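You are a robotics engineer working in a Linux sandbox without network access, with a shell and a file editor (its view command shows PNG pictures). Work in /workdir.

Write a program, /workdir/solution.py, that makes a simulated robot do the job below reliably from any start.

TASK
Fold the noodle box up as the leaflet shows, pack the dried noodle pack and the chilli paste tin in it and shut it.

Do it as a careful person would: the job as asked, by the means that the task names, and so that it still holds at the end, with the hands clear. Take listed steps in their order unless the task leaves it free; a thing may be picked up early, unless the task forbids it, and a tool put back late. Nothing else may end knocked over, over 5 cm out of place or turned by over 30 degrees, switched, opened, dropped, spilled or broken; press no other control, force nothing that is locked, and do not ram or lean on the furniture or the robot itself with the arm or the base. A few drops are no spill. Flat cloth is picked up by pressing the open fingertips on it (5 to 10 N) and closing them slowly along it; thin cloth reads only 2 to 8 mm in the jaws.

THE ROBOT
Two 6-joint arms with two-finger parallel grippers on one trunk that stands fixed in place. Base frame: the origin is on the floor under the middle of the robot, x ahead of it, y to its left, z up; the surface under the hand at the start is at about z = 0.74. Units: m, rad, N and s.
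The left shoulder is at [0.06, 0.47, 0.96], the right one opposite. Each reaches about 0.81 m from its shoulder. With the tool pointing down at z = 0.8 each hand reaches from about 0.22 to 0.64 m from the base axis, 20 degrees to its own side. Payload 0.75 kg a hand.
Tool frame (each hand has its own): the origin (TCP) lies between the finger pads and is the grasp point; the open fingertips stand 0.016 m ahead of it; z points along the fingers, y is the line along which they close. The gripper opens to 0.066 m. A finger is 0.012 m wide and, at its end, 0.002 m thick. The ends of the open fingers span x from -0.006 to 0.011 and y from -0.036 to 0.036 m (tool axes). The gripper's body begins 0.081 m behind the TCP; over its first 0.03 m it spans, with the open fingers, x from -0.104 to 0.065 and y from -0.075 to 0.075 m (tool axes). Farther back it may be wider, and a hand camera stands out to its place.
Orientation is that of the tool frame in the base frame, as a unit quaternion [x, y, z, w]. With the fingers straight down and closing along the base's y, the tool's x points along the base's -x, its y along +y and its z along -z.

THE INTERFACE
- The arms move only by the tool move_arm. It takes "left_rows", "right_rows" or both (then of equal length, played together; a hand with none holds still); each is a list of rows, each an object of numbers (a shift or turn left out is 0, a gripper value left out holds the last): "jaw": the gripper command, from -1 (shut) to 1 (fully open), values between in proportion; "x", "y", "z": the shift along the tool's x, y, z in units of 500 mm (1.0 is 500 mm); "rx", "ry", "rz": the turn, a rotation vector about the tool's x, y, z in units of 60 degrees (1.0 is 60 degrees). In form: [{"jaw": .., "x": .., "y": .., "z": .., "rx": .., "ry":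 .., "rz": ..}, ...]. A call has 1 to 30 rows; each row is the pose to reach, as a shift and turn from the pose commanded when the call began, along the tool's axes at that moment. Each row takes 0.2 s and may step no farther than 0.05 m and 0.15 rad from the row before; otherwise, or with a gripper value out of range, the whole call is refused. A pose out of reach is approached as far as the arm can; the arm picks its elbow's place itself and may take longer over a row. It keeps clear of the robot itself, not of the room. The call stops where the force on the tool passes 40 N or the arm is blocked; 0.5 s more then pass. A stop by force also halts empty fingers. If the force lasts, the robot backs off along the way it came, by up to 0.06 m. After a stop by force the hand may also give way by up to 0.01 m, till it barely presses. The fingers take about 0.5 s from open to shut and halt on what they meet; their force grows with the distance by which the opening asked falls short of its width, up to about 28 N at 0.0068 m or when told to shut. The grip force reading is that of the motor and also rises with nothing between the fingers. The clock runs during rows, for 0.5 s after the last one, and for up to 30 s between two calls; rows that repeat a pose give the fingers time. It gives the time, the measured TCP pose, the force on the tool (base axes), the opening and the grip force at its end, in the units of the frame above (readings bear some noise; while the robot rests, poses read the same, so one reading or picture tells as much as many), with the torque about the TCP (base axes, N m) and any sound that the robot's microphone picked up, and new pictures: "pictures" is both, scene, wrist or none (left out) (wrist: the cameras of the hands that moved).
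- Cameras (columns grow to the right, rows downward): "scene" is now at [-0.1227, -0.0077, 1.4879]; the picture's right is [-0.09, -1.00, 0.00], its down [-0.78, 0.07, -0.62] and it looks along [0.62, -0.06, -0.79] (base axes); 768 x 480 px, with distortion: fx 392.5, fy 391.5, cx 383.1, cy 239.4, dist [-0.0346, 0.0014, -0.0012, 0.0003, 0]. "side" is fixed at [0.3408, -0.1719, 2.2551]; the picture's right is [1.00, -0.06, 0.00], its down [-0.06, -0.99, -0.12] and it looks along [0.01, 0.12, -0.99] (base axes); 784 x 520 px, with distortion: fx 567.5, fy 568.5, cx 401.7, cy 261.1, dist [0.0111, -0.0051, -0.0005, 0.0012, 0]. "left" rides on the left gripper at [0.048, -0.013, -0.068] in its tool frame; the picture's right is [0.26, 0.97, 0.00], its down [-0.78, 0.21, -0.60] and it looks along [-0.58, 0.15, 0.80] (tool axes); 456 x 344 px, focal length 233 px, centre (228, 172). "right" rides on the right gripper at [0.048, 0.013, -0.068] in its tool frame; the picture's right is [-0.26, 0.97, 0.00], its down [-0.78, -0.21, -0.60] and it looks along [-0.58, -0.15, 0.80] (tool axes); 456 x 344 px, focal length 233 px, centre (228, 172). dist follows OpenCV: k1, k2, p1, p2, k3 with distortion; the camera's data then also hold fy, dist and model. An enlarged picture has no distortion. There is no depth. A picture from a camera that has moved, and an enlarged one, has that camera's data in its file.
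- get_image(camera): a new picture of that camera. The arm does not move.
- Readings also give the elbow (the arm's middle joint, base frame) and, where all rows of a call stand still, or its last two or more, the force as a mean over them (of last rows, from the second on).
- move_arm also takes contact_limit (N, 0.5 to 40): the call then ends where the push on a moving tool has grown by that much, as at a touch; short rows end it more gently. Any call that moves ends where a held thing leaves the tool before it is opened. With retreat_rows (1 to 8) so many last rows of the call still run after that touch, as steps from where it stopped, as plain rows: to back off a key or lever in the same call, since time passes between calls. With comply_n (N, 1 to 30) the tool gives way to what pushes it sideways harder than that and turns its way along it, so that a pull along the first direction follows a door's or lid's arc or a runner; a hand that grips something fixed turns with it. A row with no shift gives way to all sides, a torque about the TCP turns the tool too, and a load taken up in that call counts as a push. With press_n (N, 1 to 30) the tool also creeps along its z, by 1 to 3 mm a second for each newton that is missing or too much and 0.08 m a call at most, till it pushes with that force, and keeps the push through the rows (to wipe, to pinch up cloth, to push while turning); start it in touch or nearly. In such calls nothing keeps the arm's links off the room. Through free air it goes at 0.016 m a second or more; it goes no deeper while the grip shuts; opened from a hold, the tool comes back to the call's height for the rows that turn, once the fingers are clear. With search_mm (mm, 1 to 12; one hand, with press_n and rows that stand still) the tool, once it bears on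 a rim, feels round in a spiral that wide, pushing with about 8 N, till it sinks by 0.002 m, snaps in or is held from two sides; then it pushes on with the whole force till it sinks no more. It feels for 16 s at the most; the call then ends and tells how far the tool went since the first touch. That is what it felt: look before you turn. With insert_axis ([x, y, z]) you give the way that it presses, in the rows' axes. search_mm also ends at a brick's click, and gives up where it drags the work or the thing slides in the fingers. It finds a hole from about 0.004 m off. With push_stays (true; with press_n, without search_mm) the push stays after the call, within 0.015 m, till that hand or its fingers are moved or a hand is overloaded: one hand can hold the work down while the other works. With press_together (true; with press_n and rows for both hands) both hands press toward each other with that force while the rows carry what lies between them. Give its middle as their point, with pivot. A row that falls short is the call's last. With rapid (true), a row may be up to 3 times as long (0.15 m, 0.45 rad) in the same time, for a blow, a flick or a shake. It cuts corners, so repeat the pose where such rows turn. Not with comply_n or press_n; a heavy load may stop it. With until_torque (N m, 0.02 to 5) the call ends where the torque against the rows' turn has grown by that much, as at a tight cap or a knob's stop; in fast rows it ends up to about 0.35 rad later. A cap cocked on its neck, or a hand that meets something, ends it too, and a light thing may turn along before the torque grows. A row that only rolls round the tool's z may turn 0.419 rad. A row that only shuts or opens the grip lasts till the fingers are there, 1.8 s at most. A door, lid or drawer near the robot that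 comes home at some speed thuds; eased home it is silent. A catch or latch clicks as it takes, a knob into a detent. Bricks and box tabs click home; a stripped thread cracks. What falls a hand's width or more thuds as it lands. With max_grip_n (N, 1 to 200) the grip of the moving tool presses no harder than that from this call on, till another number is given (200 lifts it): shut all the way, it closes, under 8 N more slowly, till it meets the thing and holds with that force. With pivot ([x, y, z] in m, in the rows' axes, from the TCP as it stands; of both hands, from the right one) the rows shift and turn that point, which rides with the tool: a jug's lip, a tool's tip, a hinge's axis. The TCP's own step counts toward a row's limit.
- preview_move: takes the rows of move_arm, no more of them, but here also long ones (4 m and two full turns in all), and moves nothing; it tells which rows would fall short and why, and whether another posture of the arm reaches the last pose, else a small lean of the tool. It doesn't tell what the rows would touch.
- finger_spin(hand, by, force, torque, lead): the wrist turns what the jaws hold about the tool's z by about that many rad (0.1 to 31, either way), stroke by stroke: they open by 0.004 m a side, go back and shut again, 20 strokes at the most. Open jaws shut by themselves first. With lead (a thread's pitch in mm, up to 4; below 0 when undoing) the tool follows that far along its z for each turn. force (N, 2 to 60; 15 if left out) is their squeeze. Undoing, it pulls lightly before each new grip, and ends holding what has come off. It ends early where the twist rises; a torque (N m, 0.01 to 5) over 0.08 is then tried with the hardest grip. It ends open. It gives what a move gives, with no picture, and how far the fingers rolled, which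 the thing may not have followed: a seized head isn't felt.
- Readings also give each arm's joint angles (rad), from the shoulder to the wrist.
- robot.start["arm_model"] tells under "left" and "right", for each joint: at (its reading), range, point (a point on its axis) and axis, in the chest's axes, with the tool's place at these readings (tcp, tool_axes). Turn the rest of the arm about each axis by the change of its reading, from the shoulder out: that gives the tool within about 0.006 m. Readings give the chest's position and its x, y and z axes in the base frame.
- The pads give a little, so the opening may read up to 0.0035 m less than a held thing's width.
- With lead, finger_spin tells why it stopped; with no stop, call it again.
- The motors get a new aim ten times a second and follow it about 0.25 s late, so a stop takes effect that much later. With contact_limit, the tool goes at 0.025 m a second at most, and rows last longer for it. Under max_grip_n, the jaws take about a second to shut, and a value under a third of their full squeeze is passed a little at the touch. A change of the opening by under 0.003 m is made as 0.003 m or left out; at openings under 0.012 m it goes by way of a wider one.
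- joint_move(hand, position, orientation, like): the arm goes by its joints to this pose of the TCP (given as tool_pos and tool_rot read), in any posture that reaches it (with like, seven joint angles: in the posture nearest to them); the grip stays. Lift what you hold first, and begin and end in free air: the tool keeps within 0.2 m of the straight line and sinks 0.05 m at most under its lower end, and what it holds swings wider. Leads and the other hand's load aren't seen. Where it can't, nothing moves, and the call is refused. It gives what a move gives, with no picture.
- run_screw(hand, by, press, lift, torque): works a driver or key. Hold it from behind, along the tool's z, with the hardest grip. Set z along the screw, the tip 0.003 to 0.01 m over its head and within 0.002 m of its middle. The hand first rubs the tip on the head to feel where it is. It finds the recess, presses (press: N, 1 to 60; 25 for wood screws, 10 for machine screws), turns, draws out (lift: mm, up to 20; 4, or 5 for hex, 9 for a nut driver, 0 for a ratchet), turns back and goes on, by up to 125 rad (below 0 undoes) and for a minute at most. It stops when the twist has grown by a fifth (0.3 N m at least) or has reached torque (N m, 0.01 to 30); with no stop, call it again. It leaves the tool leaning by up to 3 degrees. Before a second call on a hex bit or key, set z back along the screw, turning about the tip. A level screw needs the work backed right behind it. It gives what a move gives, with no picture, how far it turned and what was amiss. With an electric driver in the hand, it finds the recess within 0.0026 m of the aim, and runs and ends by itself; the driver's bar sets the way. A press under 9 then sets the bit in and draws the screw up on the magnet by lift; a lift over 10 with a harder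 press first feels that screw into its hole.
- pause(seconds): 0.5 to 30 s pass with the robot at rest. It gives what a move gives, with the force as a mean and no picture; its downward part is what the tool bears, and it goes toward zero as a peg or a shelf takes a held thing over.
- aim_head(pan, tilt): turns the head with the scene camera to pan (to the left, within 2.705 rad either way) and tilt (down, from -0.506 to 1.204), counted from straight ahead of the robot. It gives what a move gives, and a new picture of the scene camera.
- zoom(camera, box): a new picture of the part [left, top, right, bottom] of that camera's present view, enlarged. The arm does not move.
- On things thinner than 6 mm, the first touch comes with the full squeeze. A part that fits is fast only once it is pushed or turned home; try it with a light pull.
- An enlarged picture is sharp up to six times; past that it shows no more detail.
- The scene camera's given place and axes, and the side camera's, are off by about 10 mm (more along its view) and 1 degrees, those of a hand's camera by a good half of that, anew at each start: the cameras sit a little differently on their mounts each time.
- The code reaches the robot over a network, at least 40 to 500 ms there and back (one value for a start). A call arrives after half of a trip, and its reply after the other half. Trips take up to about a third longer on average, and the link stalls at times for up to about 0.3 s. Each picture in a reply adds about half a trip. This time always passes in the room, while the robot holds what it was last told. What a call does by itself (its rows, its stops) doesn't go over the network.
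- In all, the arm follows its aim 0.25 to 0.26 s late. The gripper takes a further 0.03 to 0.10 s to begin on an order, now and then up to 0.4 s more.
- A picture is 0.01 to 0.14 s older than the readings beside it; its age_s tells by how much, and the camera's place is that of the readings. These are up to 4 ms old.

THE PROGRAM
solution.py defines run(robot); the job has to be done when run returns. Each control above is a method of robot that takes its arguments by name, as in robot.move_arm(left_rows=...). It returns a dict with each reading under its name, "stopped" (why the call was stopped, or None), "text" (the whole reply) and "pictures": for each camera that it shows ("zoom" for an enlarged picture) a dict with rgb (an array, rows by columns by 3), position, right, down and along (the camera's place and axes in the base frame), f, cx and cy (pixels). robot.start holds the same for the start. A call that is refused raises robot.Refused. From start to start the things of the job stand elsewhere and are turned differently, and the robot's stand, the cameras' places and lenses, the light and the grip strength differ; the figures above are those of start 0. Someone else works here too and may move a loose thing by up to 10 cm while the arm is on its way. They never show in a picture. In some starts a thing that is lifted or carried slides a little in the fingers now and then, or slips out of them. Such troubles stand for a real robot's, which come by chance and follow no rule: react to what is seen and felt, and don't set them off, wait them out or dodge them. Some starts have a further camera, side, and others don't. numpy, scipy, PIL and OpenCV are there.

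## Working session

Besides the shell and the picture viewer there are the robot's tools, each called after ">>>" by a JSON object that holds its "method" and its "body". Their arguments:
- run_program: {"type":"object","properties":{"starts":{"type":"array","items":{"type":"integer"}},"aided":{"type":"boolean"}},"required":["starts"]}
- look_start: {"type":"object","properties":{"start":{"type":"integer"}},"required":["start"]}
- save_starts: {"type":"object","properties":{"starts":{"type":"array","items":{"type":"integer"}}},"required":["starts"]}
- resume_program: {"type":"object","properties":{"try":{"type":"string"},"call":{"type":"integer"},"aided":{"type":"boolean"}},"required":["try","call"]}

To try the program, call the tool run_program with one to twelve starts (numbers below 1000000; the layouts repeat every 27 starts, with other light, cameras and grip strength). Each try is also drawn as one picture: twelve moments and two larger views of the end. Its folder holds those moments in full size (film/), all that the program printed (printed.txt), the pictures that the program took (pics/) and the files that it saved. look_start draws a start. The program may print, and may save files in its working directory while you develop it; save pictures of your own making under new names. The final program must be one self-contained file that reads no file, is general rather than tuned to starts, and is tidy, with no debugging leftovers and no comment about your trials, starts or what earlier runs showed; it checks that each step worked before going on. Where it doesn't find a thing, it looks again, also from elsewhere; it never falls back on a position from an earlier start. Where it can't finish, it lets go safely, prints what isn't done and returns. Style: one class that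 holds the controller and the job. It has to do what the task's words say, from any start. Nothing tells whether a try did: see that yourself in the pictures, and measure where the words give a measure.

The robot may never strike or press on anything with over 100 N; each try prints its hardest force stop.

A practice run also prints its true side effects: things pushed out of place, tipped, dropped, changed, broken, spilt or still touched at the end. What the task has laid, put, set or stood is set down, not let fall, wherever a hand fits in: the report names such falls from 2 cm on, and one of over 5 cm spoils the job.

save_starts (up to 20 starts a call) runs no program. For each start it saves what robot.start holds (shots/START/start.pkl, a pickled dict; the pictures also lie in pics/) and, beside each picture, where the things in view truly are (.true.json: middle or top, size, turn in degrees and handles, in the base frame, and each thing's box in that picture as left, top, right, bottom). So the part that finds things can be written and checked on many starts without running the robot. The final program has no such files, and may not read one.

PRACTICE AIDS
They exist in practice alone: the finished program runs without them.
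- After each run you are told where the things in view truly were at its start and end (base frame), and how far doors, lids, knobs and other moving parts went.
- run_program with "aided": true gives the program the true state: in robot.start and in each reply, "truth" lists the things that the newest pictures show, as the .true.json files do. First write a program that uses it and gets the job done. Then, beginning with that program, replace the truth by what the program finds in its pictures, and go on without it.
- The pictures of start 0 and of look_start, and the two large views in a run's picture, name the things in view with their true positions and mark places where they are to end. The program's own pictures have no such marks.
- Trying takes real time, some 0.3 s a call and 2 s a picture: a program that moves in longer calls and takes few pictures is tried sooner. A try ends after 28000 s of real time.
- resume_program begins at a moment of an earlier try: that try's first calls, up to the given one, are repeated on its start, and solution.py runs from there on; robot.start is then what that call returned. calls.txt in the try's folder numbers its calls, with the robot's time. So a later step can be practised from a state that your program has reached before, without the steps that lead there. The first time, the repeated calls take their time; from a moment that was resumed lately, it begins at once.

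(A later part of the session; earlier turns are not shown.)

>>> {"method": "run_program", "body": {"starts": [147,149,151,152,153,154,155,156,158,160,161,162], "aided": true}}

```text
start 147: the program ran to its end; ended at 803 s after 347 calls; force stops 0; side effects: none; picture: runs/064_start147/film.png
truly, at the start (base frame, m): noodle box middle [0.439, 0.017, 0.741], turned 155.0 degrees; dried noodle pack middle [0.506, 0.382, 0.749], turned 132.0 degrees; noodle box inside top [0.438, 0.015, 0.742], turned 155.0 degrees; chilli paste tin middle [0.406, -0.31, 0.748], turned -167.0 degrees; noodle box right front ear middle [0.366, 0.148, 0.741], turned to -0.0 degrees (shut 90.0, open 0.0); noodle box right side middle [0.329, 0.07, 0.741], turned to 0.0 degrees (shut 90.0, open 0.0); noodle box right back ear middle [0.29, 0.005, 0.741], turned to 0.0 degrees (shut 90.0, open 0.0); noodle box lid middle [0.36, -0.149, 0.741], turned to 0.0 degrees (shut 90.0, open 0.0); noodle box back wall middle [0.399, -0.067, 0.741], turned to -0.0 degrees (shut 90.0, open 0.0); noodle box front wall middle [0.479, 0.101, 0.741], turned to -0.0 degrees (shut 90.0, open 0.0); noodle box lid tongue middle [0.329, -0.213, 0.741], turned to 0.0 degrees (shut 90.0, open 0.0); noodle box wall top middle [0.494, 0.132, 0.741], turned to -0.0 degrees (shut 90.0, open 0.0); noodle box inner wall middle [0.509, 0.163, 0.741], turned to -0.0 degrees (shut 90.0, open 0.0); noodle box left back ear middle [0.523, -0.106, 0.741], turned to 0.0 degrees (shut 90.0, open 0.0); noodle box left front ear middle [0.586, 0.043, 0.741], turned to -0.0 degrees (shut 90.0, open 0.0); noodle box left side middle [0.549, -0.035, 0.741], turned to 0.0 degrees (shut 90.0,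 open 0.0)
truly, at the end (base frame, m): noodle box middle [0.406, 0.028, 0.741], turned 178.0 degrees; dried noodle pack middle [0.406, -0.006, 0.751], turned 178.0 degrees; noodle box inside top [0.406, 0.025, 0.742], turned 178.0 degrees; chilli paste tin middle [0.385, 0.054, 0.75], turned 71.0 degrees; noodle box wall top middle [0.408, 0.086, 0.803], turned to 91.7 degrees (shut 90.0, open 0.0); noodle box lid tongue middle [0.408, 0.086, 0.793], turned to 81.6 degrees (shut 90.0, open 0.0); noodle box right front ear middle [0.345, 0.089, 0.772], turned to 89.9 degrees (shut 90.0, open 0.0); noodle box front wall middle [0.409, 0.089, 0.772], turned to 89.1 degrees (shut 90.0, open 0.0); noodle box inner wall middle [0.408, 0.082, 0.772], turned to 89.3 degrees (shut 90.0, open 0.0); noodle box left front ear middle [0.472, 0.084, 0.772], turned to 89.9 degrees (shut 90.0, open 0.0)
truly, parts that move: noodle box right front ear turns from 90 (shut) to 0 (open) degrees: -0 at the start, -7.5 to 149.4 on the way, 89.9 at the end; noodle box right side turns from 90 (shut) to 0 (open) degrees: 0 at the start, 0 to 144.7 on the way, 89.2 at the end; noodle box right back ear turns from 90 (shut) to 0 (open) degrees: 0 at the start, -0.6 to 141.5 on the way, 89.9 at the end; noodle box lid turns from 90 (shut) to 0 (open) degrees: 0 at the start, -0.2 to 89.9 on the way, 89.9 at the end; noodle box back wall turns from 90 (shut) to 0 (open) degrees: -0 at the start, -0.8 to 90.5 on the way, 90.4 at the end; noodle box front wall turns from 90 (shut) to 0 (open) degrees: -0 at the start, -0.1 to 90.4 on the way, 89.1 at the end; noodle box lid tongue turns from 90 (shut) to 0 (open) degrees: 0 at the start, 0 to 115.4 on the way, 81.6 at the end; noodle box wall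 top turns from 90 (shut) to 0 (open) degrees: -0 at the start, -0 to 101.5 on the way, 91.7 at the end
[283] 7 BW=43 LID=1 TG=67
The box is folded, packed and shut.

start 149: the program ran to its end; ended at 923 s after 367 calls; force stops 0; side effects: none; picture: runs/064_start149/film.png
truly, at the start (base frame, m): noodle box middle [0.347, 0.141, 0.741], turned 150.0 degrees; dried noodle pack middle [0.36, 0.545, 0.749], turned 88.0 degrees; noodle box inside top [0.346, 0.138, 0.742], turned 150.0 degrees; chilli paste tin middle [0.506, -0.306, 0.748], turned 122.0 degrees; noodle box inner wall middle [0.429, 0.28, 0.741], turned to -0.0 degrees (shut 90.0, open 0.0); noodle box wall top middle [0.412, 0.251, 0.741], turned to -0.0 degrees (shut 90.0, open 0.0); noodle box front wall middle [0.394, 0.22, 0.741], turned to -0.0 degrees (shut 90.0, open 0.0); noodle box right front ear middle [0.286, 0.277, 0.741], turned to -0.0 degrees (shut 90.0, open 0.0); noodle box lid middle [0.254, -0.018, 0.741], turned to 0.0 degrees (shut 90.0, open 0.0); noodle box back wall middle [0.3, 0.06, 0.741], turned to -0.0 degrees (shut 90.0, open 0.0); noodle box right side middle [0.242, 0.203, 0.741], turned to 0.0 degrees (shut 90.0, open 0.0); noodle box lid tongue middle [0.218, -0.079, 0.741], turned to 0.0 degrees (shut 90.0, open 0.0); noodle box left front ear middle [0.496, 0.153, 0.741], turned to -0.0 degrees (shut 90.0, open 0.0); noodle box left back ear middle [0.42, 0.011, 0.741], turned to 0.0 degrees (shut 90.0, open 0.0); noodle box right back ear middle [0.198, 0.142, 0.741], turned to 0.0 degrees (shut 90.0, open 0.0); noodle box left side middle [0.452, 0.079, 0.741], turned to 0.0 degrees (shut 90.0, open 0.0)
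truly, at the end (base frame, m): noodle box middle [0.404, 0.023, 0.741], turned 179.0 degrees; dried noodle pack middle [0.404, -0.01, 0.751], turned 178.0 degrees; noodle box inside top [0.404, 0.02, 0.742], turned 179.0 degrees; chilli paste tin middle [0.382, 0.049, 0.75], turned 16.0 degrees; noodle box wall top middle [0.405, 0.081, 0.803], turned to 91.1 degrees (shut 90.0, open 0.0); noodle box lid tongue middle [0.405, 0.081, 0.793], turned to 81.6 degrees (shut 90.0, open 0.0); noodle box right front ear middle [0.341, 0.083, 0.772], turned to 90.2 degrees (shut 90.0, open 0.0); noodle box front wall middle [0.405, 0.085, 0.772], turned to 89.2 degrees (shut 90.0, open 0.0); noodle box inner wall middle [0.405, 0.077, 0.772], turned to 90.1 degrees (shut 90.0, open 0.0); noodle box left front ear middle [0.469, 0.08, 0.772], turned to 90.2 degrees (shut 90.0, open 0.0)
truly, parts that move: noodle box inner wall turns from 90 (shut) to 0 (open) degrees: -0 at the start, -0 to 92.8 on the way, 90.1 at the end; noodle box wall top turns from 90 (shut) to 0 (open) degrees: -0 at the start, -0 to 101.4 on the way, 91.1 at the end; noodle box front wall turns from 90 (shut) to 0 (open) degrees: -0 at the start, -0.1 to 90.5 on the way, 89.2 at the end; noodle box right front ear turns from 90 (shut) to 0 (open) degrees: -0 at the start, -8.2 to 149.4 on the way, 90.2 at the end; noodle box lid turns from 90 (shut) to 0 (open) degrees: 0 at the start, -0.1 to 89.9 on the way, 89.9 at the end; noodle box back wall turns from 90 (shut) to 0 (open) degrees: -0 at the start, -1.2 to 90.5 on the way, 90.3 at the end; noodle box right side turns from 90 (shut) to 0 (open) degrees: 0 at the start, 0 to 145.1 on the way, 89.1 at the end; noodle box lid tongue turns from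 90 (shut) to 0 (open) degrees: 0 at the start, 0 to 115.2 on the way, 81.6 at the end
[304] 7 BW=43 LID=1 TG=67
The box is folded, packed and shut.

start 151: the program ran to its end; ended at 838 s after 350 calls; force stops 0; side effects: none; picture: runs/064_start151/film.png
truly, at the start (base frame, m): noodle box middle [0.449, -0.014, 0.741], turned -177.0 degrees; dried noodle pack middle [0.525, 0.363, 0.749], turned -138.0 degrees; noodle box inside top [0.449, -0.016, 0.742], turned -177.0 degrees; chilli paste tin middle [0.473, -0.365, 0.748], turned 9.0 degrees; noodle box right front ear middle [0.323, 0.066, 0.741], turned to -0.0 degrees (shut 90.0, open 0.0); noodle box right back ear middle [0.324, -0.095, 0.741], turned to 0.0 degrees (shut 90.0, open 0.0); noodle box wall top middle [0.443, 0.113, 0.741], turned to -0.0 degrees (shut 90.0, open 0.0); noodle box front wall middle [0.444, 0.078, 0.741], turned to -0.0 degrees (shut 90.0, open 0.0); noodle box inner wall middle [0.441, 0.148, 0.741], turned to -0.0 degrees (shut 90.0, open 0.0); noodle box right side middle [0.327, -0.02, 0.741], turned to -0.0 degrees (shut 90.0, open 0.0); noodle box back wall middle [0.454, -0.107, 0.741], turned to -0.0 degrees (shut 90.0, open 0.0); noodle box lid middle [0.458, -0.198, 0.741], turned to 0.0 degrees (shut 90.0, open 0.0); noodle box lid tongue middle [0.462, -0.268, 0.741], turned to 0.0 degrees (shut 90.0, open 0.0); noodle box left front ear middle [0.566, 0.079, 0.741], turned to -0.0 degrees (shut 90.0, open 0.0); noodle box left side middle [0.571, -0.008, 0.741], turned to 0.0 degrees (shut 90.0, open 0.0); noodle box left back ear middle [0.581, -0.082, 0.741], turned to 0.0 degrees (shut 90.0, open 0.0)
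truly, at the end (base frame, m): noodle box middle [0.416, 0.024, 0.741], turned 180.0 degrees; dried noodle pack middle [0.419, -0.01, 0.751], turned 180.0 degrees; chilli paste tin middle [0.391, 0.049, 0.75], turned -97.0 degrees; noodle box wall top middle [0.416, 0.082, 0.803], turned to 90.2 degrees (shut 90.0, open 0.0); noodle box lid tongue middle [0.416, 0.082, 0.793], turned to 81.7 degrees (shut 90.0, open 0.0); noodle box right front ear middle [0.352, 0.083, 0.772], turned to 90.0 degrees (shut 90.0, open 0.0); noodle box front wall middle [0.416, 0.086, 0.772], turned to 89.2 degrees (shut 90.0, open 0.0); noodle box inner wall middle [0.416, 0.079, 0.772], turned to 91.0 degrees (shut 90.0, open 0.0); noodle box left front ear middle [0.48, 0.083, 0.772], turned to 89.5 degrees (shut 90.0, open 0.0)
truly, parts that move: noodle box right front ear turns from 90 (shut) to 0 (open) degrees: -0 at the start, -7.9 to 149.2 on the way, 90 at the end; noodle box right back ear turns from 90 (shut) to 0 (open) degrees: 0 at the start, -0.1 to 141.8 on the way, 89.9 at the end; noodle box wall top turns from 90 (shut) to 0 (open) degrees: -0 at the start, -0 to 102.1 on the way, 90.2 at the end; noodle box front wall turns from 90 (shut) to 0 (open) degrees: -0 at the start, -0.1 to 90.4 on the way, 89.2 at the end; noodle box inner wall turns from 90 (shut) to 0 (open) degrees: -0 at the start, -0 to 99.5 on the way, 91 at the end; noodle box right side turns from 90 (shut) to 0 (open) degrees: -0 at the start, -0 to 144.9 on the way, 89.1 at the end; noodle box back wall turns from 90 (shut) to 0 (open) degrees: -0 at the start, -0.7 to 90.5 on the way, 90.4 at the end; noodle box lid turns from 90 (shut) to 0 (open) degrees: 0 at the start, -0.1 to 89.8 on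 the way, 89.8 at the end
[286] 7 BW=43 LID=1 TG=68
The box is folded, packed and shut.

start 152: the program ran to its end; ended at 814 s after 347 calls; force stops 0; side effects: none; picture: runs/064_start152/film.png
truly, at the start (base frame, m): noodle box middle [0.35, 0.146, 0.741], turned -164.0 degrees; dried noodle pack middle [0.437, 0.378, 0.749], turned -57.0 degrees; noodle box inside top [0.351, 0.143, 0.742], turned -164.0 degrees; chilli paste tin middle [0.345, -0.393, 0.748], turned -145.0 degrees; noodle box left front ear middle [0.442, 0.263, 0.741], turned to -0.0 degrees (shut 90.0, open 0.0); noodle box wall top middle [0.314, 0.268, 0.741], turned to -0.0 degrees (shut 90.0, open 0.0); noodle box inner wall middle [0.304, 0.301, 0.741], turned to -0.0 degrees (shut 90.0, open 0.0); noodle box front wall middle [0.324, 0.235, 0.741], turned to -0.0 degrees (shut 90.0, open 0.0); noodle box left side middle [0.467, 0.181, 0.741], turned to 0.0 degrees (shut 90.0, open 0.0); noodle box left back ear middle [0.495, 0.111, 0.741], turned to 0.0 degrees (shut 90.0, open 0.0); noodle box right front ear middle [0.209, 0.194, 0.741], turned to -0.0 degrees (shut 90.0, open 0.0); noodle box right back ear middle [0.247, 0.038, 0.741], turned to 0.0 degrees (shut 90.0, open 0.0); noodle box back wall middle [0.376, 0.056, 0.741], turned to -0.0 degrees (shut 90.0, open 0.0); noodle box lid middle [0.402, -0.03, 0.741], turned to 0.0 degrees (shut 90.0, open 0.0); noodle box right side middle [0.233, 0.112, 0.741], turned to 0.0 degrees (shut 90.0, open 0.0); noodle box lid tongue middle [0.422, -0.098, 0.741], turned to 0.0 degrees (shut 90.0, open 0.0)
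truly, at the end (base frame, m): noodle box middle [0.41, 0.019, 0.741], turned 178.0 degrees; dried noodle pack middle [0.41, -0.014, 0.751], turned 178.0 degrees; noodle box inside top [0.41, 0.016, 0.742], turned 178.0 degrees; chilli paste tin middle [0.39, 0.046, 0.75], turned 109.0 degrees; noodle box wall top middle [0.412, 0.077, 0.803], turned to 90.4 degrees (shut 90.0, open 0.0); noodle box lid tongue middle [0.412, 0.077, 0.793], turned to 81.7 degrees (shut 90.0, open 0.0); noodle box right front ear middle [0.348, 0.08, 0.772], turned to 89.9 degrees (shut 90.0, open 0.0); noodle box front wall middle [0.412, 0.081, 0.772], turned to 89.1 degrees (shut 90.0, open 0.0); noodle box inner wall middle [0.412, 0.073, 0.772], turned to 90.8 degrees (shut 90.0, open 0.0); noodle box left front ear middle [0.476, 0.075, 0.772], turned to 89.8 degrees (shut 90.0, open 0.0)
truly, parts that move: noodle box left front ear turns from 90 (shut) to 0 (open) degrees: -0 at the start, -13.3 to 149.6 on the way, 89.8 at the end; noodle box wall top turns from 90 (shut) to 0 (open) degrees: -0 at the start, -0 to 101.4 on the way, 90.4 at the end; noodle box inner wall turns from 90 (shut) to 0 (open) degrees: -0 at the start, -0.1 to 96.8 on the way, 90.8 at the end; noodle box front wall turns from 90 (shut) to 0 (open) degrees: -0 at the start, -0.1 to 90.4 on the way, 89.1 at the end; noodle box left side turns from 90 (shut) to 0 (open) degrees: 0 at the start, 0 to 147.6 on the way, 89.1 at the end; noodle box left back ear turns from 90 (shut) to 0 (open) degrees: 0 at the start, -1.8 to 150.1 on the way, 90.2 at the end; noodle box right front ear turns from 90 (shut) to 0 (open) degrees: -0 at the start, -7 to 148.4 on the way, 89.9 at the end; noodle box right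 back ear turns from 90 (shut) to 0 (open) degrees: 0 at the start, 0 to 145.6 on the way, 90 at the end
[282] 7 BW=43 LID=1 TG=67
The box is folded, packed and shut.

start 153: the program ran to its end; ended at 852 s after 360 calls; force stops 0; side effects: none; picture: runs/064_start153/film.png
truly, at the start (base frame, m): noodle box middle [0.447, 0.017, 0.741], turned -170.0 degrees; dried noodle pack middle [0.453, 0.313, 0.749], turned -78.0 degrees; noodle box inside top [0.448, 0.015, 0.742], turned -170.0 degrees; chilli paste tin middle [0.535, -0.357, 0.748], turned 83.0 degrees; noodle box right back ear middle [0.333, -0.078, 0.741], turned to 0.0 degrees (shut 90.0, open 0.0); noodle box inner wall middle [0.42, 0.177, 0.741], turned to -0.0 degrees (shut 90.0, open 0.0); noodle box wall top middle [0.426, 0.143, 0.741], turned to -0.0 degrees (shut 90.0, open 0.0); noodle box right side middle [0.327, -0.003, 0.741], turned to 0.0 degrees (shut 90.0, open 0.0); noodle box front wall middle [0.432, 0.108, 0.741], turned to -0.0 degrees (shut 90.0, open 0.0); noodle box back wall middle [0.463, -0.075, 0.741], turned to -0.0 degrees (shut 90.0, open 0.0); noodle box lid middle [0.478, -0.164, 0.741], turned to 0.0 degrees (shut 90.0, open 0.0); noodle box right front ear middle [0.313, 0.082, 0.741], turned to -0.0 degrees (shut 90.0, open 0.0); noodle box lid tongue middle [0.49, -0.234, 0.741], turned to 0.0 degrees (shut 90.0, open 0.0); noodle box left front ear middle [0.552, 0.123, 0.741], turned to -0.0 degrees (shut 90.0, open 0.0); noodle box left side middle [0.568, 0.038, 0.741], turned to 0.0 degrees (shut 90.0, open 0.0); noodle box left back ear middle [0.587, -0.035, 0.741], turned to 0.0 degrees (shut 90.0, open 0.0)
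truly, at the end (base frame, m): noodle box middle [0.409, 0.018, 0.741], turned 178.0 degrees; dried noodle pack middle [0.41, -0.014, 0.751], turned 178.0 degrees; noodle box inside top [0.409, 0.016, 0.742], turned 178.0 degrees; chilli paste tin middle [0.387, 0.045, 0.75], turned 127.0 degrees; noodle box wall top middle [0.411, 0.076, 0.803], turned to 90.9 degrees (shut 90.0, open 0.0); noodle box lid tongue middle [0.411, 0.076, 0.793], turned to 81.6 degrees (shut 90.0, open 0.0); noodle box right front ear middle [0.347, 0.079, 0.772], turned to 90.0 degrees (shut 90.0, open 0.0); noodle box front wall middle [0.411, 0.08, 0.772], turned to 89.1 degrees (shut 90.0, open 0.0); noodle box inner wall middle [0.411, 0.073, 0.772], turned to 90.3 degrees (shut 90.0, open 0.0); noodle box left front ear middle [0.475, 0.075, 0.772], turned to 89.8 degrees (shut 90.0, open 0.0)
truly, parts that move: noodle box right back ear turns from 90 (shut) to 0 (open) degrees: 0 at the start, -0.7 to 145.6 on the way, 89.9 at the end; noodle box inner wall turns from 90 (shut) to 0 (open) degrees: -0 at the start, -0.1 to 100.7 on the way, 90.3 at the end; noodle box wall top turns from 90 (shut) to 0 (open) degrees: -0 at the start, -0 to 101.9 on the way, 90.9 at the end; noodle box right side turns from 90 (shut) to 0 (open) degrees: 0 at the start, 0 to 144.9 on the way, 89.1 at the end; noodle box front wall turns from 90 (shut) to 0 (open) degrees: -0 at the start, -0.1 to 90.4 on the way, 89.1 at the end; noodle box back wall turns from 90 (shut) to 0 (open) degrees: -0 at the start, -0.7 to 90.5 on the way, 90.4 at the end; noodle box lid turns from 90 (shut) to 0 (open) degrees: 0 at the start, -0.1 to 89.8 on the way, 89.8 at the end; noodle box right front ear turns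 from 90 (shut) to 0 (open) degrees: -0 at the start, -7.9 to 149.6 on the way, 90 at the end
[298] 7 BW=43 LID=1 TG=67
The box is folded, packed and shut.

start 154: the program ran to its end; ended at 914 s after 355 calls; force stops 0; side effects: none; picture: runs/064_start154/film.png
truly, at the start (base frame, m): noodle box middle [0.406, 0.007, 0.741], turned 165.0 degrees; dried noodle pack middle [0.49, 0.358, 0.749], turned 123.0 degrees; noodle box inside top [0.405, 0.004, 0.742], turned 165.0 degrees; chilli paste tin middle [0.467, -0.406, 0.748], turned -108.0 degrees; noodle box inner wall middle [0.448, 0.163, 0.741], turned to -0.0 degrees (shut 90.0, open 0.0); noodle box right front ear middle [0.311, 0.122, 0.741], turned to -0.0 degrees (shut 90.0, open 0.0); noodle box wall top middle [0.439, 0.13, 0.741], turned to -0.0 degrees (shut 90.0, open 0.0); noodle box front wall middle [0.43, 0.096, 0.741], turned to -0.0 degrees (shut 90.0, open 0.0); noodle box right side middle [0.288, 0.039, 0.741], turned to 0.0 degrees (shut 90.0, open 0.0); noodle box left front ear middle [0.546, 0.059, 0.741], turned to -0.0 degrees (shut 90.0, open 0.0); noodle box right back ear middle [0.262, -0.032, 0.741], turned to 0.0 degrees (shut 90.0, open 0.0); noodle box lid middle [0.359, -0.171, 0.741], turned to 0.0 degrees (shut 90.0, open 0.0); noodle box back wall middle [0.382, -0.083, 0.741], turned to -0.0 degrees (shut 90.0, open 0.0); noodle box left side middle [0.524, -0.025, 0.741], turned to 0.0 degrees (shut 90.0, open 0.0); noodle box lid tongue middle [0.34, -0.239, 0.741], turned to 0.0 degrees (shut 90.0, open 0.0); leaflet middle [0.725, 0.075, 0.873], turned -85.0 degrees
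truly, at the end (base frame, m): noodle box middle [0.404, 0.023, 0.741], turned 180.0 degrees; dried noodle pack middle [0.406, -0.01, 0.751], turned 0.0 degrees; noodle box inside top [0.404, 0.021, 0.742], turned 180.0 degrees; chilli paste tin middle [0.382, 0.049, 0.75], turned 147.0 degrees; noodle box wall top middle [0.405, 0.081, 0.803], turned to 90.2 degrees (shut 90.0, open 0.0); noodle box lid tongue middle [0.405, 0.081, 0.793], turned to 81.7 degrees (shut 90.0, open 0.0); noodle box right front ear middle [0.341, 0.082, 0.772], turned to 91.1 degrees (shut 90.0, open 0.0); noodle box front wall middle [0.405, 0.085, 0.772], turned to 89.1 degrees (shut 90.0, open 0.0); noodle box inner wall middle [0.405, 0.078, 0.772], turned to 91.0 degrees (shut 90.0, open 0.0); noodle box left front ear middle [0.469, 0.082, 0.772], turned to 90.4 degrees (shut 90.0, open 0.0)
truly, parts that move: noodle box inner wall turns from 90 (shut) to 0 (open) degrees: -0 at the start, -0.1 to 100.2 on the way, 91 at the end; noodle box right front ear turns from 90 (shut) to 0 (open) degrees: -0 at the start, -9.8 to 149 on the way, 91.1 at the end; noodle box wall top turns from 90 (shut) to 0 (open) degrees: -0 at the start, -0 to 102.1 on the way, 90.2 at the end; noodle box front wall turns from 90 (shut) to 0 (open) degrees: -0 at the start, -0.1 to 90.4 on the way, 89.1 at the end; noodle box right side turns from 90 (shut) to 0 (open) degrees: 0 at the start, 0 to 145.8 on the way, 89 at the end; noodle box left front ear turns from 90 (shut) to 0 (open) degrees: -0 at the start, -12.7 to 149.1 on the way, 90.4 at the end; noodle box right back ear turns from 90 (shut) to 0 (open) degrees: 0 at the start, 0 to 143.4 on the way, 90 at the end; noodle box lid turns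 from 90 (shut) to 0 (open) degrees: 0 at the start, 0 to 89.8 on the way, 89.8 at the end
[293] 7 BW=43 LID=1 TG=67
The box is folded, packed and shut.

start 155: the program ran to its end; ended at 1067 s after 406 calls; force stops 0; side effects: none; picture: runs/064_start155/film.png
truly, at the start (base frame, m): noodle box middle [0.443, 0.11, 0.741], turned 158.0 degrees; dried noodle pack middle [0.518, 0.465, 0.749], turned 162.0 degrees; noodle box inside top [0.442, 0.108, 0.742], turned 158.0 degrees; chilli paste tin middle [0.445, -0.302, 0.748], turned -138.0 degrees; noodle box right front ear middle [0.362, 0.236, 0.741], turned to -0.0 degrees (shut 90.0, open 0.0); noodle box lid middle [0.374, -0.061, 0.741], turned to 0.0 degrees (shut 90.0, open 0.0); noodle box inner wall middle [0.504, 0.26, 0.741], turned to -0.0 degrees (shut 90.0, open 0.0); noodle box lid tongue middle [0.348, -0.126, 0.741], turned to 0.0 degrees (shut 90.0, open 0.0); noodle box wall top middle [0.491, 0.228, 0.741], turned to -0.0 degrees (shut 90.0, open 0.0); noodle box right back ear middle [0.295, 0.089, 0.741], turned to 0.0 degrees (shut 90.0, open 0.0); noodle box back wall middle [0.408, 0.023, 0.741], turned to -0.0 degrees (shut 90.0, open 0.0); noodle box front wall middle [0.478, 0.196, 0.741], turned to -0.0 degrees (shut 90.0, open 0.0); noodle box right side middle [0.33, 0.156, 0.741], turned to 0.0 degrees (shut 90.0, open 0.0); noodle box left back ear middle [0.535, -0.007, 0.741], turned to 0.0 degrees (shut 90.0, open 0.0); noodle box left front ear middle [0.588, 0.145, 0.741], turned to -0.0 degrees (shut 90.0, open 0.0); noodle box left side middle [0.556, 0.065, 0.741], turned to 0.0 degrees (shut 90.0, open 0.0)
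truly, at the end (base frame, m): noodle box middle [0.416, 0.024, 0.741], turned 179.0 degrees; dried noodle pack middle [0.418, -0.008, 0.751], turned -1.0 degrees; noodle box inside top [0.416, 0.021, 0.742], turned 179.0 degrees; chilli paste tin middle [0.397, 0.05, 0.75], turned 104.0 degrees; noodle box wall top middle [0.417, 0.082, 0.803], turned to 90.9 degrees (shut 90.0, open 0.0); noodle box lid tongue middle [0.417, 0.082, 0.793], turned to 81.6 degrees (shut 90.0, open 0.0); noodle box right front ear middle [0.353, 0.084, 0.772], turned to 89.6 degrees (shut 90.0, open 0.0); noodle box front wall middle [0.417, 0.086, 0.772], turned to 89.2 degrees (shut 90.0, open 0.0); noodle box inner wall middle [0.417, 0.078, 0.772], turned to 90.2 degrees (shut 90.0, open 0.0); noodle box left front ear middle [0.481, 0.082, 0.772], turned to 89.6 degrees (shut 90.0, open 0.0)
truly, parts that move: noodle box right front ear turns from 90 (shut) to 0 (open) degrees: -0 at the start, -9.1 to 149.5 on the way, 89.6 at the end; noodle box lid turns from 90 (shut) to 0 (open) degrees: 0 at the start, -0.2 to 89.9 on the way, 89.9 at the end; noodle box inner wall turns from 90 (shut) to 0 (open) degrees: -0 at the start, -0.3 to 103.3 on the way, 90.2 at the end; noodle box lid tongue turns from 90 (shut) to 0 (open) degrees: 0 at the start, 0 to 115.3 on the way, 81.6 at the end; noodle box wall top turns from 90 (shut) to 0 (open) degrees: -0 at the start, -0.4 to 99.1 on the way, 90.9 at the end; noodle box right back ear turns from 90 (shut) to 0 (open) degrees: 0 at the start, -0.2 to 142.6 on the way, 89.9 at the end; noodle box back wall turns from 90 (shut) to 0 (open) degrees: -0 at the start, -0.8 to 90.5 on the way, 90.3 at the end; noodle box front wall turns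 from 90 (shut) to 0 (open) degrees: -0 at the start, -0.1 to 90.5 on the way, 89.2 at the end
[343] 7 BW=43 LID=1 TG=67
The box is folded, packed and shut.

start 156: the program ran to its end; ended at 811 s after 349 calls; force stops 0; side effects: none; picture: runs/064_start156/film.png
truly, at the start (base frame, m): noodle box middle [0.478, 0.015, 0.741], turned 175.0 degrees; dried noodle pack middle [0.516, 0.361, 0.749], turned -13.0 degrees; noodle box inside top [0.477, 0.012, 0.742], turned 175.0 degrees; chilli paste tin middle [0.478, -0.355, 0.748], turned -119.0 degrees; noodle box right back ear middle [0.342, -0.047, 0.741], turned to 0.0 degrees (shut 90.0, open 0.0); noodle box right front ear middle [0.364, 0.112, 0.741], turned to -0.0 degrees (shut 90.0, open 0.0); noodle box right side middle [0.356, 0.027, 0.741], turned to 0.0 degrees (shut 90.0, open 0.0); noodle box wall top middle [0.489, 0.142, 0.741], turned to -0.0 degrees (shut 90.0, open 0.0); noodle box front wall middle [0.486, 0.107, 0.741], turned to -0.0 degrees (shut 90.0, open 0.0); noodle box inner wall middle [0.493, 0.176, 0.741], turned to -0.0 degrees (shut 90.0, open 0.0); noodle box back wall middle [0.469, -0.078, 0.741], turned to -0.0 degrees (shut 90.0, open 0.0); noodle box lid middle [0.46, -0.168, 0.741], turned to 0.0 degrees (shut 90.0, open 0.0); noodle box lid tongue middle [0.454, -0.239, 0.741], turned to 0.0 degrees (shut 90.0, open 0.0); noodle box left front ear middle [0.607, 0.09, 0.741], turned to -0.0 degrees (shut 90.0, open 0.0); noodle box left side middle [0.599, 0.004, 0.741], turned to 0.0 degrees (shut 90.0, open 0.0); noodle box left back ear middle [0.599, -0.071, 0.741], turned to 0.0 degrees (shut 90.0, open 0.0)
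truly, at the end (base frame, m): noodle box middle [0.415, 0.021, 0.741], turned 180.0 degrees; dried noodle pack middle [0.415, -0.011, 0.751], turned 180.0 degrees; chilli paste tin middle [0.392, 0.047, 0.75], turned 135.0 degrees; noodle box wall top middle [0.415, 0.079, 0.803], turned to 90.5 degrees (shut 90.0, open 0.0); noodle box lid tongue middle [0.415, 0.079, 0.793], turned to 81.7 degrees (shut 90.0, open 0.0); noodle box right front ear middle [0.351, 0.079, 0.772], turned to 91.7 degrees (shut 90.0, open 0.0); noodle box front wall middle [0.415, 0.083, 0.772], turned to 89.1 degrees (shut 90.0, open 0.0); noodle box inner wall middle [0.415, 0.075, 0.772], turned to 90.7 degrees (shut 90.0, open 0.0); noodle box left front ear middle [0.479, 0.079, 0.772], turned to 90.0 degrees (shut 90.0, open 0.0); noodle box right back ear middle [0.339, -0.037, 0.779], turned to 90.0 degrees (shut 90.0, open 0.0)
truly, parts that move: noodle box right back ear turns from 90 (shut) to 0 (open) degrees: 0 at the start, -0.5 to 144 on the way, 90 at the end; noodle box right front ear turns from 90 (shut) to 0 (open) degrees: -0 at the start, -6.5 to 149.3 on the way, 91.7 at the end; noodle box right side turns from 90 (shut) to 0 (open) degrees: 0 at the start, 0 to 144.1 on the way, 89.1 at the end; noodle box wall top turns from 90 (shut) to 0 (open) degrees: -0 at the start, -0 to 101.9 on the way, 90.5 at the end; noodle box front wall turns from 90 (shut) to 0 (open) degrees: -0 at the start, -0 to 90.4 on the way, 89.1 at the end; noodle box inner wall turns from 90 (shut) to 0 (open) degrees: -0 at the start, -0 to 98.8 on the way, 90.7 at the end; noodle box back wall turns from 90 (shut) to 0 (open) degrees: -0 at the start, -0.6 to 90.5 on the way, 90.4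 at the end; noodle box lid turns from 90 (shut) to 0 (open) degrees: 0 at the start, -0.1 to 89.8 on the way, 89.8 at the end
[284] 7 BW=44 LID=1 TG=68
The box is folded, packed and shut.

start 158: the program ran to its end; ended at 979 s after 360 calls; force stops 0; side effects: none; picture: runs/064_start158/film.png
truly, at the start (base frame, m): noodle box middle [0.397, 0.004, 0.741], turned 155.0 degrees; dried noodle pack middle [0.367, 0.331, 0.749], turned 38.0 degrees; noodle box inside top [0.395, 0.002, 0.742], turned 155.0 degrees; chilli paste tin middle [0.418, -0.346, 0.748], turned 53.0 degrees; noodle box lid middle [0.318, -0.162, 0.741], turned to 0.0 degrees (shut 90.0, open 0.0); noodle box back wall middle [0.357, -0.08, 0.741], turned to -0.0 degrees (shut 90.0, open 0.0); noodle box lid tongue middle [0.288, -0.226, 0.741], turned to 0.0 degrees (shut 90.0, open 0.0); noodle box right back ear middle [0.248, -0.009, 0.741], turned to 0.0 degrees (shut 90.0, open 0.0); noodle box left back ear middle [0.481, -0.119, 0.741], turned to 0.0 degrees (shut 90.0, open 0.0); noodle box right side middle [0.286, 0.056, 0.741], turned to 0.0 degrees (shut 90.0, open 0.0); noodle box left side middle [0.507, -0.048, 0.741], turned to 0.0 degrees (shut 90.0, open 0.0); noodle box right front ear middle [0.323, 0.134, 0.741], turned to -0.0 degrees (shut 90.0, open 0.0); noodle box front wall middle [0.436, 0.088, 0.741], turned to -0.0 degrees (shut 90.0, open 0.0); noodle box wall top middle [0.451, 0.119, 0.741], turned to -0.0 degrees (shut 90.0, open 0.0); noodle box inner wall middle [0.466, 0.151, 0.741], turned to -0.0 degrees (shut 90.0, open 0.0); noodle box left front ear middle [0.543, 0.03, 0.741], turned to -0.0 degrees (shut 90.0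, open 0.0)
truly, at the end (base frame, m): noodle box middle [0.41, 0.025, 0.741], turned 178.0 degrees; dried noodle pack middle [0.41, -0.008, 0.751], turned 179.0 degrees; noodle box inside top [0.41, 0.022, 0.742], turned 178.0 degrees; chilli paste tin middle [0.39, 0.051, 0.75], turned -53.0 degrees; noodle box wall top middle [0.411, 0.083, 0.803], turned to 90.9 degrees (shut 90.0, open 0.0); noodle box lid tongue middle [0.411, 0.083, 0.793], turned to 81.7 degrees (shut 90.0, open 0.0); noodle box right front ear middle [0.347, 0.086, 0.772], turned to 90.0 degrees (shut 90.0, open 0.0); noodle box front wall middle [0.412, 0.087, 0.772], turned to 89.1 degrees (shut 90.0, open 0.0); noodle box inner wall middle [0.411, 0.079, 0.772], turned to 90.3 degrees (shut 90.0, open 0.0); noodle box left front ear middle [0.475, 0.082, 0.772], turned to 90.0 degrees (shut 90.0, open 0.0)
truly, parts that move: noodle box lid turns from 90 (shut) to 0 (open) degrees: 0 at the start, -0.2 to 89.8 on the way, 89.8 at the end; noodle box back wall turns from 90 (shut) to 0 (open) degrees: -0 at the start, -0.7 to 90.5 on the way, 90.4 at the end; noodle box lid tongue turns from 90 (shut) to 0 (open) degrees: 0 at the start, 0 to 115.6 on the way, 81.7 at the end; noodle box right back ear turns from 90 (shut) to 0 (open) degrees: 0 at the start, -0.4 to 145.3 on the way, 90 at the end; noodle box left back ear turns from 90 (shut) to 0 (open) degrees: 0 at the start, -4.9 to 147.2 on the way, 90 at the end; noodle box right side turns from 90 (shut) to 0 (open) degrees: 0 at the start, 0 to 146 on the way, 89.1 at the end; noodle box left side turns from 90 (shut) to 0 (open) degrees: 0 at the start, 0 to 145.4 on the way, 89.1 at the end; noodle box right front ear turns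 from 90 (shut) to 0 (open) degrees: -0 at the start, -10.1 to 149.1 on the way, 90 at the end
[295] 7 BW=44 LID=1 TG=68
The box is folded, packed and shut.

start 160: the program ran to its end; ended at 863 s after 361 calls; force stops 0; side effects: none; picture: runs/064_start160/film.png
truly, at the start (base frame, m): noodle box middle [0.381, 0.05, 0.741], turned -159.0 degrees; dried noodle pack middle [0.229, 0.396, 0.749], turned -84.0 degrees; noodle box inside top [0.382, 0.048, 0.742], turned -159.0 degrees; chilli paste tin middle [0.366, -0.386, 0.748], turned -46.0 degrees; noodle box wall top middle [0.335, 0.169, 0.741], turned to -0.0 degrees (shut 90.0, open 0.0); noodle box front wall middle [0.347, 0.136, 0.741], turned to -0.0 degrees (shut 90.0, open 0.0); noodle box inner wall middle [0.322, 0.201, 0.741], turned to -0.0 degrees (shut 90.0, open 0.0); noodle box left front ear middle [0.463, 0.175, 0.741], turned to -0.0 degrees (shut 90.0, open 0.0); noodle box left side middle [0.495, 0.095, 0.741], turned to 0.0 degrees (shut 90.0, open 0.0); noodle box right front ear middle [0.236, 0.087, 0.741], turned to -0.0 degrees (shut 90.0, open 0.0); noodle box right back ear middle [0.288, -0.066, 0.741], turned to 0.0 degrees (shut 90.0, open 0.0); noodle box back wall middle [0.415, -0.037, 0.741], turned to -0.0 degrees (shut 90.0, open 0.0); noodle box lid middle [0.448, -0.121, 0.741], turned to 0.0 degrees (shut 90.0, open 0.0); noodle box right side middle [0.267, 0.006, 0.741], turned to 0.0 degrees (shut 90.0, open 0.0); noodle box left back ear middle [0.528, 0.027, 0.741], turned to 0.0 degrees (shut 90.0, open 0.0); noodle box lid tongue middle [0.473, -0.187, 0.741], turned to 0.0 degrees (shut 90.0, open 0.0)
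truly, at the end (base frame, m): noodle box middle [0.409, 0.023, 0.741], turned 179.0 degrees; dried noodle pack middle [0.408, -0.008, 0.751], turned 179.0 degrees; noodle box inside top [0.409, 0.02, 0.742], turned 179.0 degrees; chilli paste tin middle [0.387, 0.05, 0.75], turned -152.0 degrees; noodle box wall top middle [0.41, 0.081, 0.803], turned to 91.4 degrees (shut 90.0, open 0.0); noodle box lid tongue middle [0.41, 0.081, 0.793], turned to 81.6 degrees (shut 90.0, open 0.0); noodle box right front ear middle [0.346, 0.083, 0.772], turned to 91.6 degrees (shut 90.0, open 0.0); noodle box front wall middle [0.41, 0.085, 0.772], turned to 89.2 degrees (shut 90.0, open 0.0); noodle box inner wall middle [0.41, 0.077, 0.772], turned to 89.8 degrees (shut 90.0, open 0.0); noodle box left front ear middle [0.474, 0.08, 0.772], turned to 89.5 degrees (shut 90.0, open 0.0)
truly, parts that move: noodle box wall top turns from 90 (shut) to 0 (open) degrees: -0 at the start, -0 to 102.2 on the way, 91.4 at the end; noodle box front wall turns from 90 (shut) to 0 (open) degrees: -0 at the start, -0.1 to 90.4 on the way, 89.2 at the end; noodle box inner wall turns from 90 (shut) to 0 (open) degrees: -0 at the start, -0.1 to 97.5 on the way, 89.8 at the end; noodle box left front ear turns from 90 (shut) to 0 (open) degrees: -0 at the start, -18 to 149.3 on the way, 89.5 at the end; noodle box left side turns from 90 (shut) to 0 (open) degrees: 0 at the start, 0 to 149.2 on the way, 89.4 at the end; noodle box right front ear turns from 90 (shut) to 0 (open) degrees: -0 at the start, -8.7 to 149.2 on the way, 91.6 at the end; noodle box right back ear turns from 90 (shut) to 0 (open) degrees: 0 at the start, -1.7 to 143.5 on the way, 89.9 at the end; noodle box back wall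 turns from 90 (shut) to 0 (open) degrees: -0 at the start, -0.6 to 90.5 on the way, 90.4 at the end
[295] 7 BW=43 LID=1 TG=67
The box is folded, packed and shut.

start 161: the program ran to its end; ended at 921 s after 356 calls; force stops 0; side effects: none; picture: runs/064_start161/film.png
truly, at the start (base frame, m): noodle box middle [0.449, 0.093, 0.741], turned -3.0 degrees; dried noodle pack middle [0.44, 0.448, 0.749], turned 81.0 degrees; noodle box inside top [0.449, 0.096, 0.742], turned -3.0 degrees; chilli paste tin middle [0.441, -0.31, 0.748], turned -152.0 degrees; noodle box left front ear middle [0.323, 0.015, 0.741], turned to -0.0 degrees (shut 90.0, open 0.0); noodle box inner wall middle [0.44, -0.068, 0.741], turned to -0.0 degrees (shut 90.0, open 0.0); noodle box wall top middle [0.442, -0.034, 0.741], turned to -0.0 degrees (shut 90.0, open 0.0); noodle box front wall middle [0.444, 0.001, 0.741], turned to -0.0 degrees (shut 90.0, open 0.0); noodle box left back ear middle [0.325, 0.176, 0.741], turned to 0.0 degrees (shut 90.0, open 0.0); noodle box left side middle [0.327, 0.101, 0.741], turned to 0.0 degrees (shut 90.0, open 0.0); noodle box back wall middle [0.455, 0.187, 0.741], turned to -0.0 degrees (shut 90.0, open 0.0); noodle box lid middle [0.46, 0.277, 0.741], turned to 0.0 degrees (shut 90.0, open 0.0); noodle box lid tongue middle [0.464, 0.348, 0.741], turned to 0.0 degrees (shut 90.0, open 0.0); noodle box right front ear middle [0.566, 0.0, 0.741], turned to -0.0 degrees (shut 90.0, open 0.0); noodle box right side middle [0.571, 0.086, 0.741], turned to 0.0 degrees (shut 90.0, open 0.0); noodle box right back ear middle [0.582, 0.161, 0.741], turned to 0.0 degrees (shut 90.0, open 0.0)
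truly, at the end (base frame, m): noodle box middle [0.412, -0.029, 0.741], turned 2.0 degrees; dried noodle pack middle [0.407, 0.001, 0.751], turned 2.0 degrees; noodle box inside top [0.412, -0.027, 0.742], turned 2.0 degrees; chilli paste tin middle [0.384, -0.056, 0.75], turned -92.0 degrees; noodle box wall top middle [0.414, -0.087, 0.803], turned to 90.3 degrees (shut 90.0, open 0.0); noodle box lid tongue middle [0.414, -0.087, 0.793], turned to 81.7 degrees (shut 90.0, open 0.0); noodle box left front ear middle [0.35, -0.09, 0.772], turned to 91.5 degrees (shut 90.0, open 0.0); noodle box front wall middle [0.414, -0.091, 0.772], turned to 89.1 degrees (shut 90.0, open 0.0); noodle box inner wall middle [0.414, -0.084, 0.772], turned to 90.8 degrees (shut 90.0, open 0.0); noodle box right front ear middle [0.478, -0.085, 0.772], turned to 91.5 degrees (shut 90.0, open 0.0)
truly, parts that move: noodle box left front ear turns from 90 (shut) to 0 (open) degrees: -0 at the start, -8.4 to 149.1 on the way, 91.5 at the end; noodle box inner wall turns from 90 (shut) to 0 (open) degrees: -0 at the start, -0 to 94.7 on the way, 90.8 at the end; noodle box wall top turns from 90 (shut) to 0 (open) degrees: -0 at the start, -0.2 to 102 on the way, 90.3 at the end; noodle box front wall turns from 90 (shut) to 0 (open) degrees: -0 at the start, -0.1 to 90.5 on the way, 89.1 at the end; noodle box left back ear turns from 90 (shut) to 0 (open) degrees: 0 at the start, -0.1 to 146.2 on the way, 90.8 at the end; noodle box left side turns from 90 (shut) to 0 (open) degrees: 0 at the start, 0 to 145.2 on the way, 89 at the end; noodle box back wall turns from 90 (shut) to 0 (open) degrees: -0 at the start, -0.7 to 90.5 on the way, 90.4 at the end; noodle box lid turns from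 90 (shut) to 0 (open) degrees: 0 at the start, -0.1 to 89.7 on the way, 89.7 at the end
[292] 7 BW=43 LID=1 TG=67
The box is folded, packed and shut.

start 162: the program ran to its end; ended at 1021 s after 379 calls; force stops 0; side effects: none; picture: runs/064_start162/film.png
truly, at the start (base frame, m): noodle box middle [0.349, 0.09, 0.741], turned 15.0 degrees; dried noodle pack middle [0.297, 0.449, 0.749], turned -4.0 degrees; noodle box inside top [0.348, 0.093, 0.742], turned 15.0 degrees; chilli paste tin middle [0.341, -0.455, 0.748], turned -50.0 degrees; noodle box left front ear middle [0.254, -0.025, 0.741], turned to -0.0 degrees (shut 90.0, open 0.0); noodle box lid middle [0.301, 0.268, 0.741], turned to 0.0 degrees (shut 90.0, open 0.0); noodle box back wall middle [0.324, 0.181, 0.741], turned to -0.0 degrees (shut 90.0, open 0.0); noodle box wall top middle [0.383, -0.032, 0.741], turned to -0.0 degrees (shut 90.0, open 0.0); noodle box inner wall middle [0.392, -0.066, 0.741], turned to -0.0 degrees (shut 90.0, open 0.0); noodle box right back ear middle [0.454, 0.197, 0.741], turned to 0.0 degrees (shut 90.0, open 0.0); noodle box lid tongue middle [0.282, 0.336, 0.741], turned to 0.0 degrees (shut 90.0, open 0.0); noodle box front wall middle [0.373, 0.001, 0.741], turned to -0.0 degrees (shut 90.0, open 0.0); noodle box left side middle [0.231, 0.058, 0.741], turned to 0.0 degrees (shut 90.0, open 0.0); noodle box right side middle [0.467, 0.122, 0.741], turned to 0.0 degrees (shut 90.0, open 0.0); noodle box left back ear middle [0.205, 0.129, 0.741], turned to 0.0 degrees (shut 90.0, open 0.0); noodle box right front ear middle [0.489, 0.039, 0.741], turned to -0.0 degrees (shut 90.0, open 0.0)
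truly, at the end (base frame, m): noodle box middle [0.402, -0.023, 0.741], turned 2.0 degrees; dried noodle pack middle [0.4, 0.01, 0.751], turned -178.0 degrees; chilli paste tin middle [0.379, -0.049, 0.75], turned 41.0 degrees; noodle box wall top middle [0.404, -0.081, 0.803], turned to 90.7 degrees (shut 90.0, open 0.0); noodle box lid tongue middle [0.404, -0.081, 0.793], turned to 81.6 degrees (shut 90.0, open 0.0); noodle box left front ear middle [0.34, -0.084, 0.772], turned to 90.8 degrees (shut 90.0, open 0.0); noodle box front wall middle [0.404, -0.084, 0.772], turned to 89.1 degrees (shut 90.0, open 0.0); noodle box inner wall middle [0.404, -0.077, 0.772], turned to 90.4 degrees (shut 90.0, open 0.0); noodle box right front ear middle [0.468, -0.079, 0.772], turned to 90.7 degrees (shut 90.0, open 0.0)
truly, parts that move: noodle box left front ear turns from 90 (shut) to 0 (open) degrees: -0 at the start, -11.1 to 148.7 on the way, 90.8 at the end; noodle box lid turns from 90 (shut) to 0 (open) degrees: 0 at the start, -0.1 to 89.8 on the way, 89.8 at the end; noodle box back wall turns from 90 (shut) to 0 (open) degrees: -0 at the start, -0.6 to 90.5 on the way, 90.4 at the end; noodle box wall top turns from 90 (shut) to 0 (open) degrees: -0 at the start, -0 to 101.7 on the way, 90.7 at the end; noodle box inner wall turns from 90 (shut) to 0 (open) degrees: -0 at the start, -0.1 to 97 on the way, 90.4 at the end; noodle box right back ear turns from 90 (shut) to 0 (open) degrees: 0 at the start, -0.6 to 151 on the way, 89.9 at the end; noodle box lid tongue turns from 90 (shut) to 0 (open) degrees: 0 at the start, 0 to 115.1 on the way, 81.6 at the end; noodle box front wall turns from 90 (shut) to 0 (open) degrees: -0 at the start, -0.1 to 90.4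 on the way, 89.1 at the end
[305] 7 BW=44 LID=1 TG=67
While packing the noodles: the dried noodle pack is not where it was seen
The box is folded, packed and shut.
```

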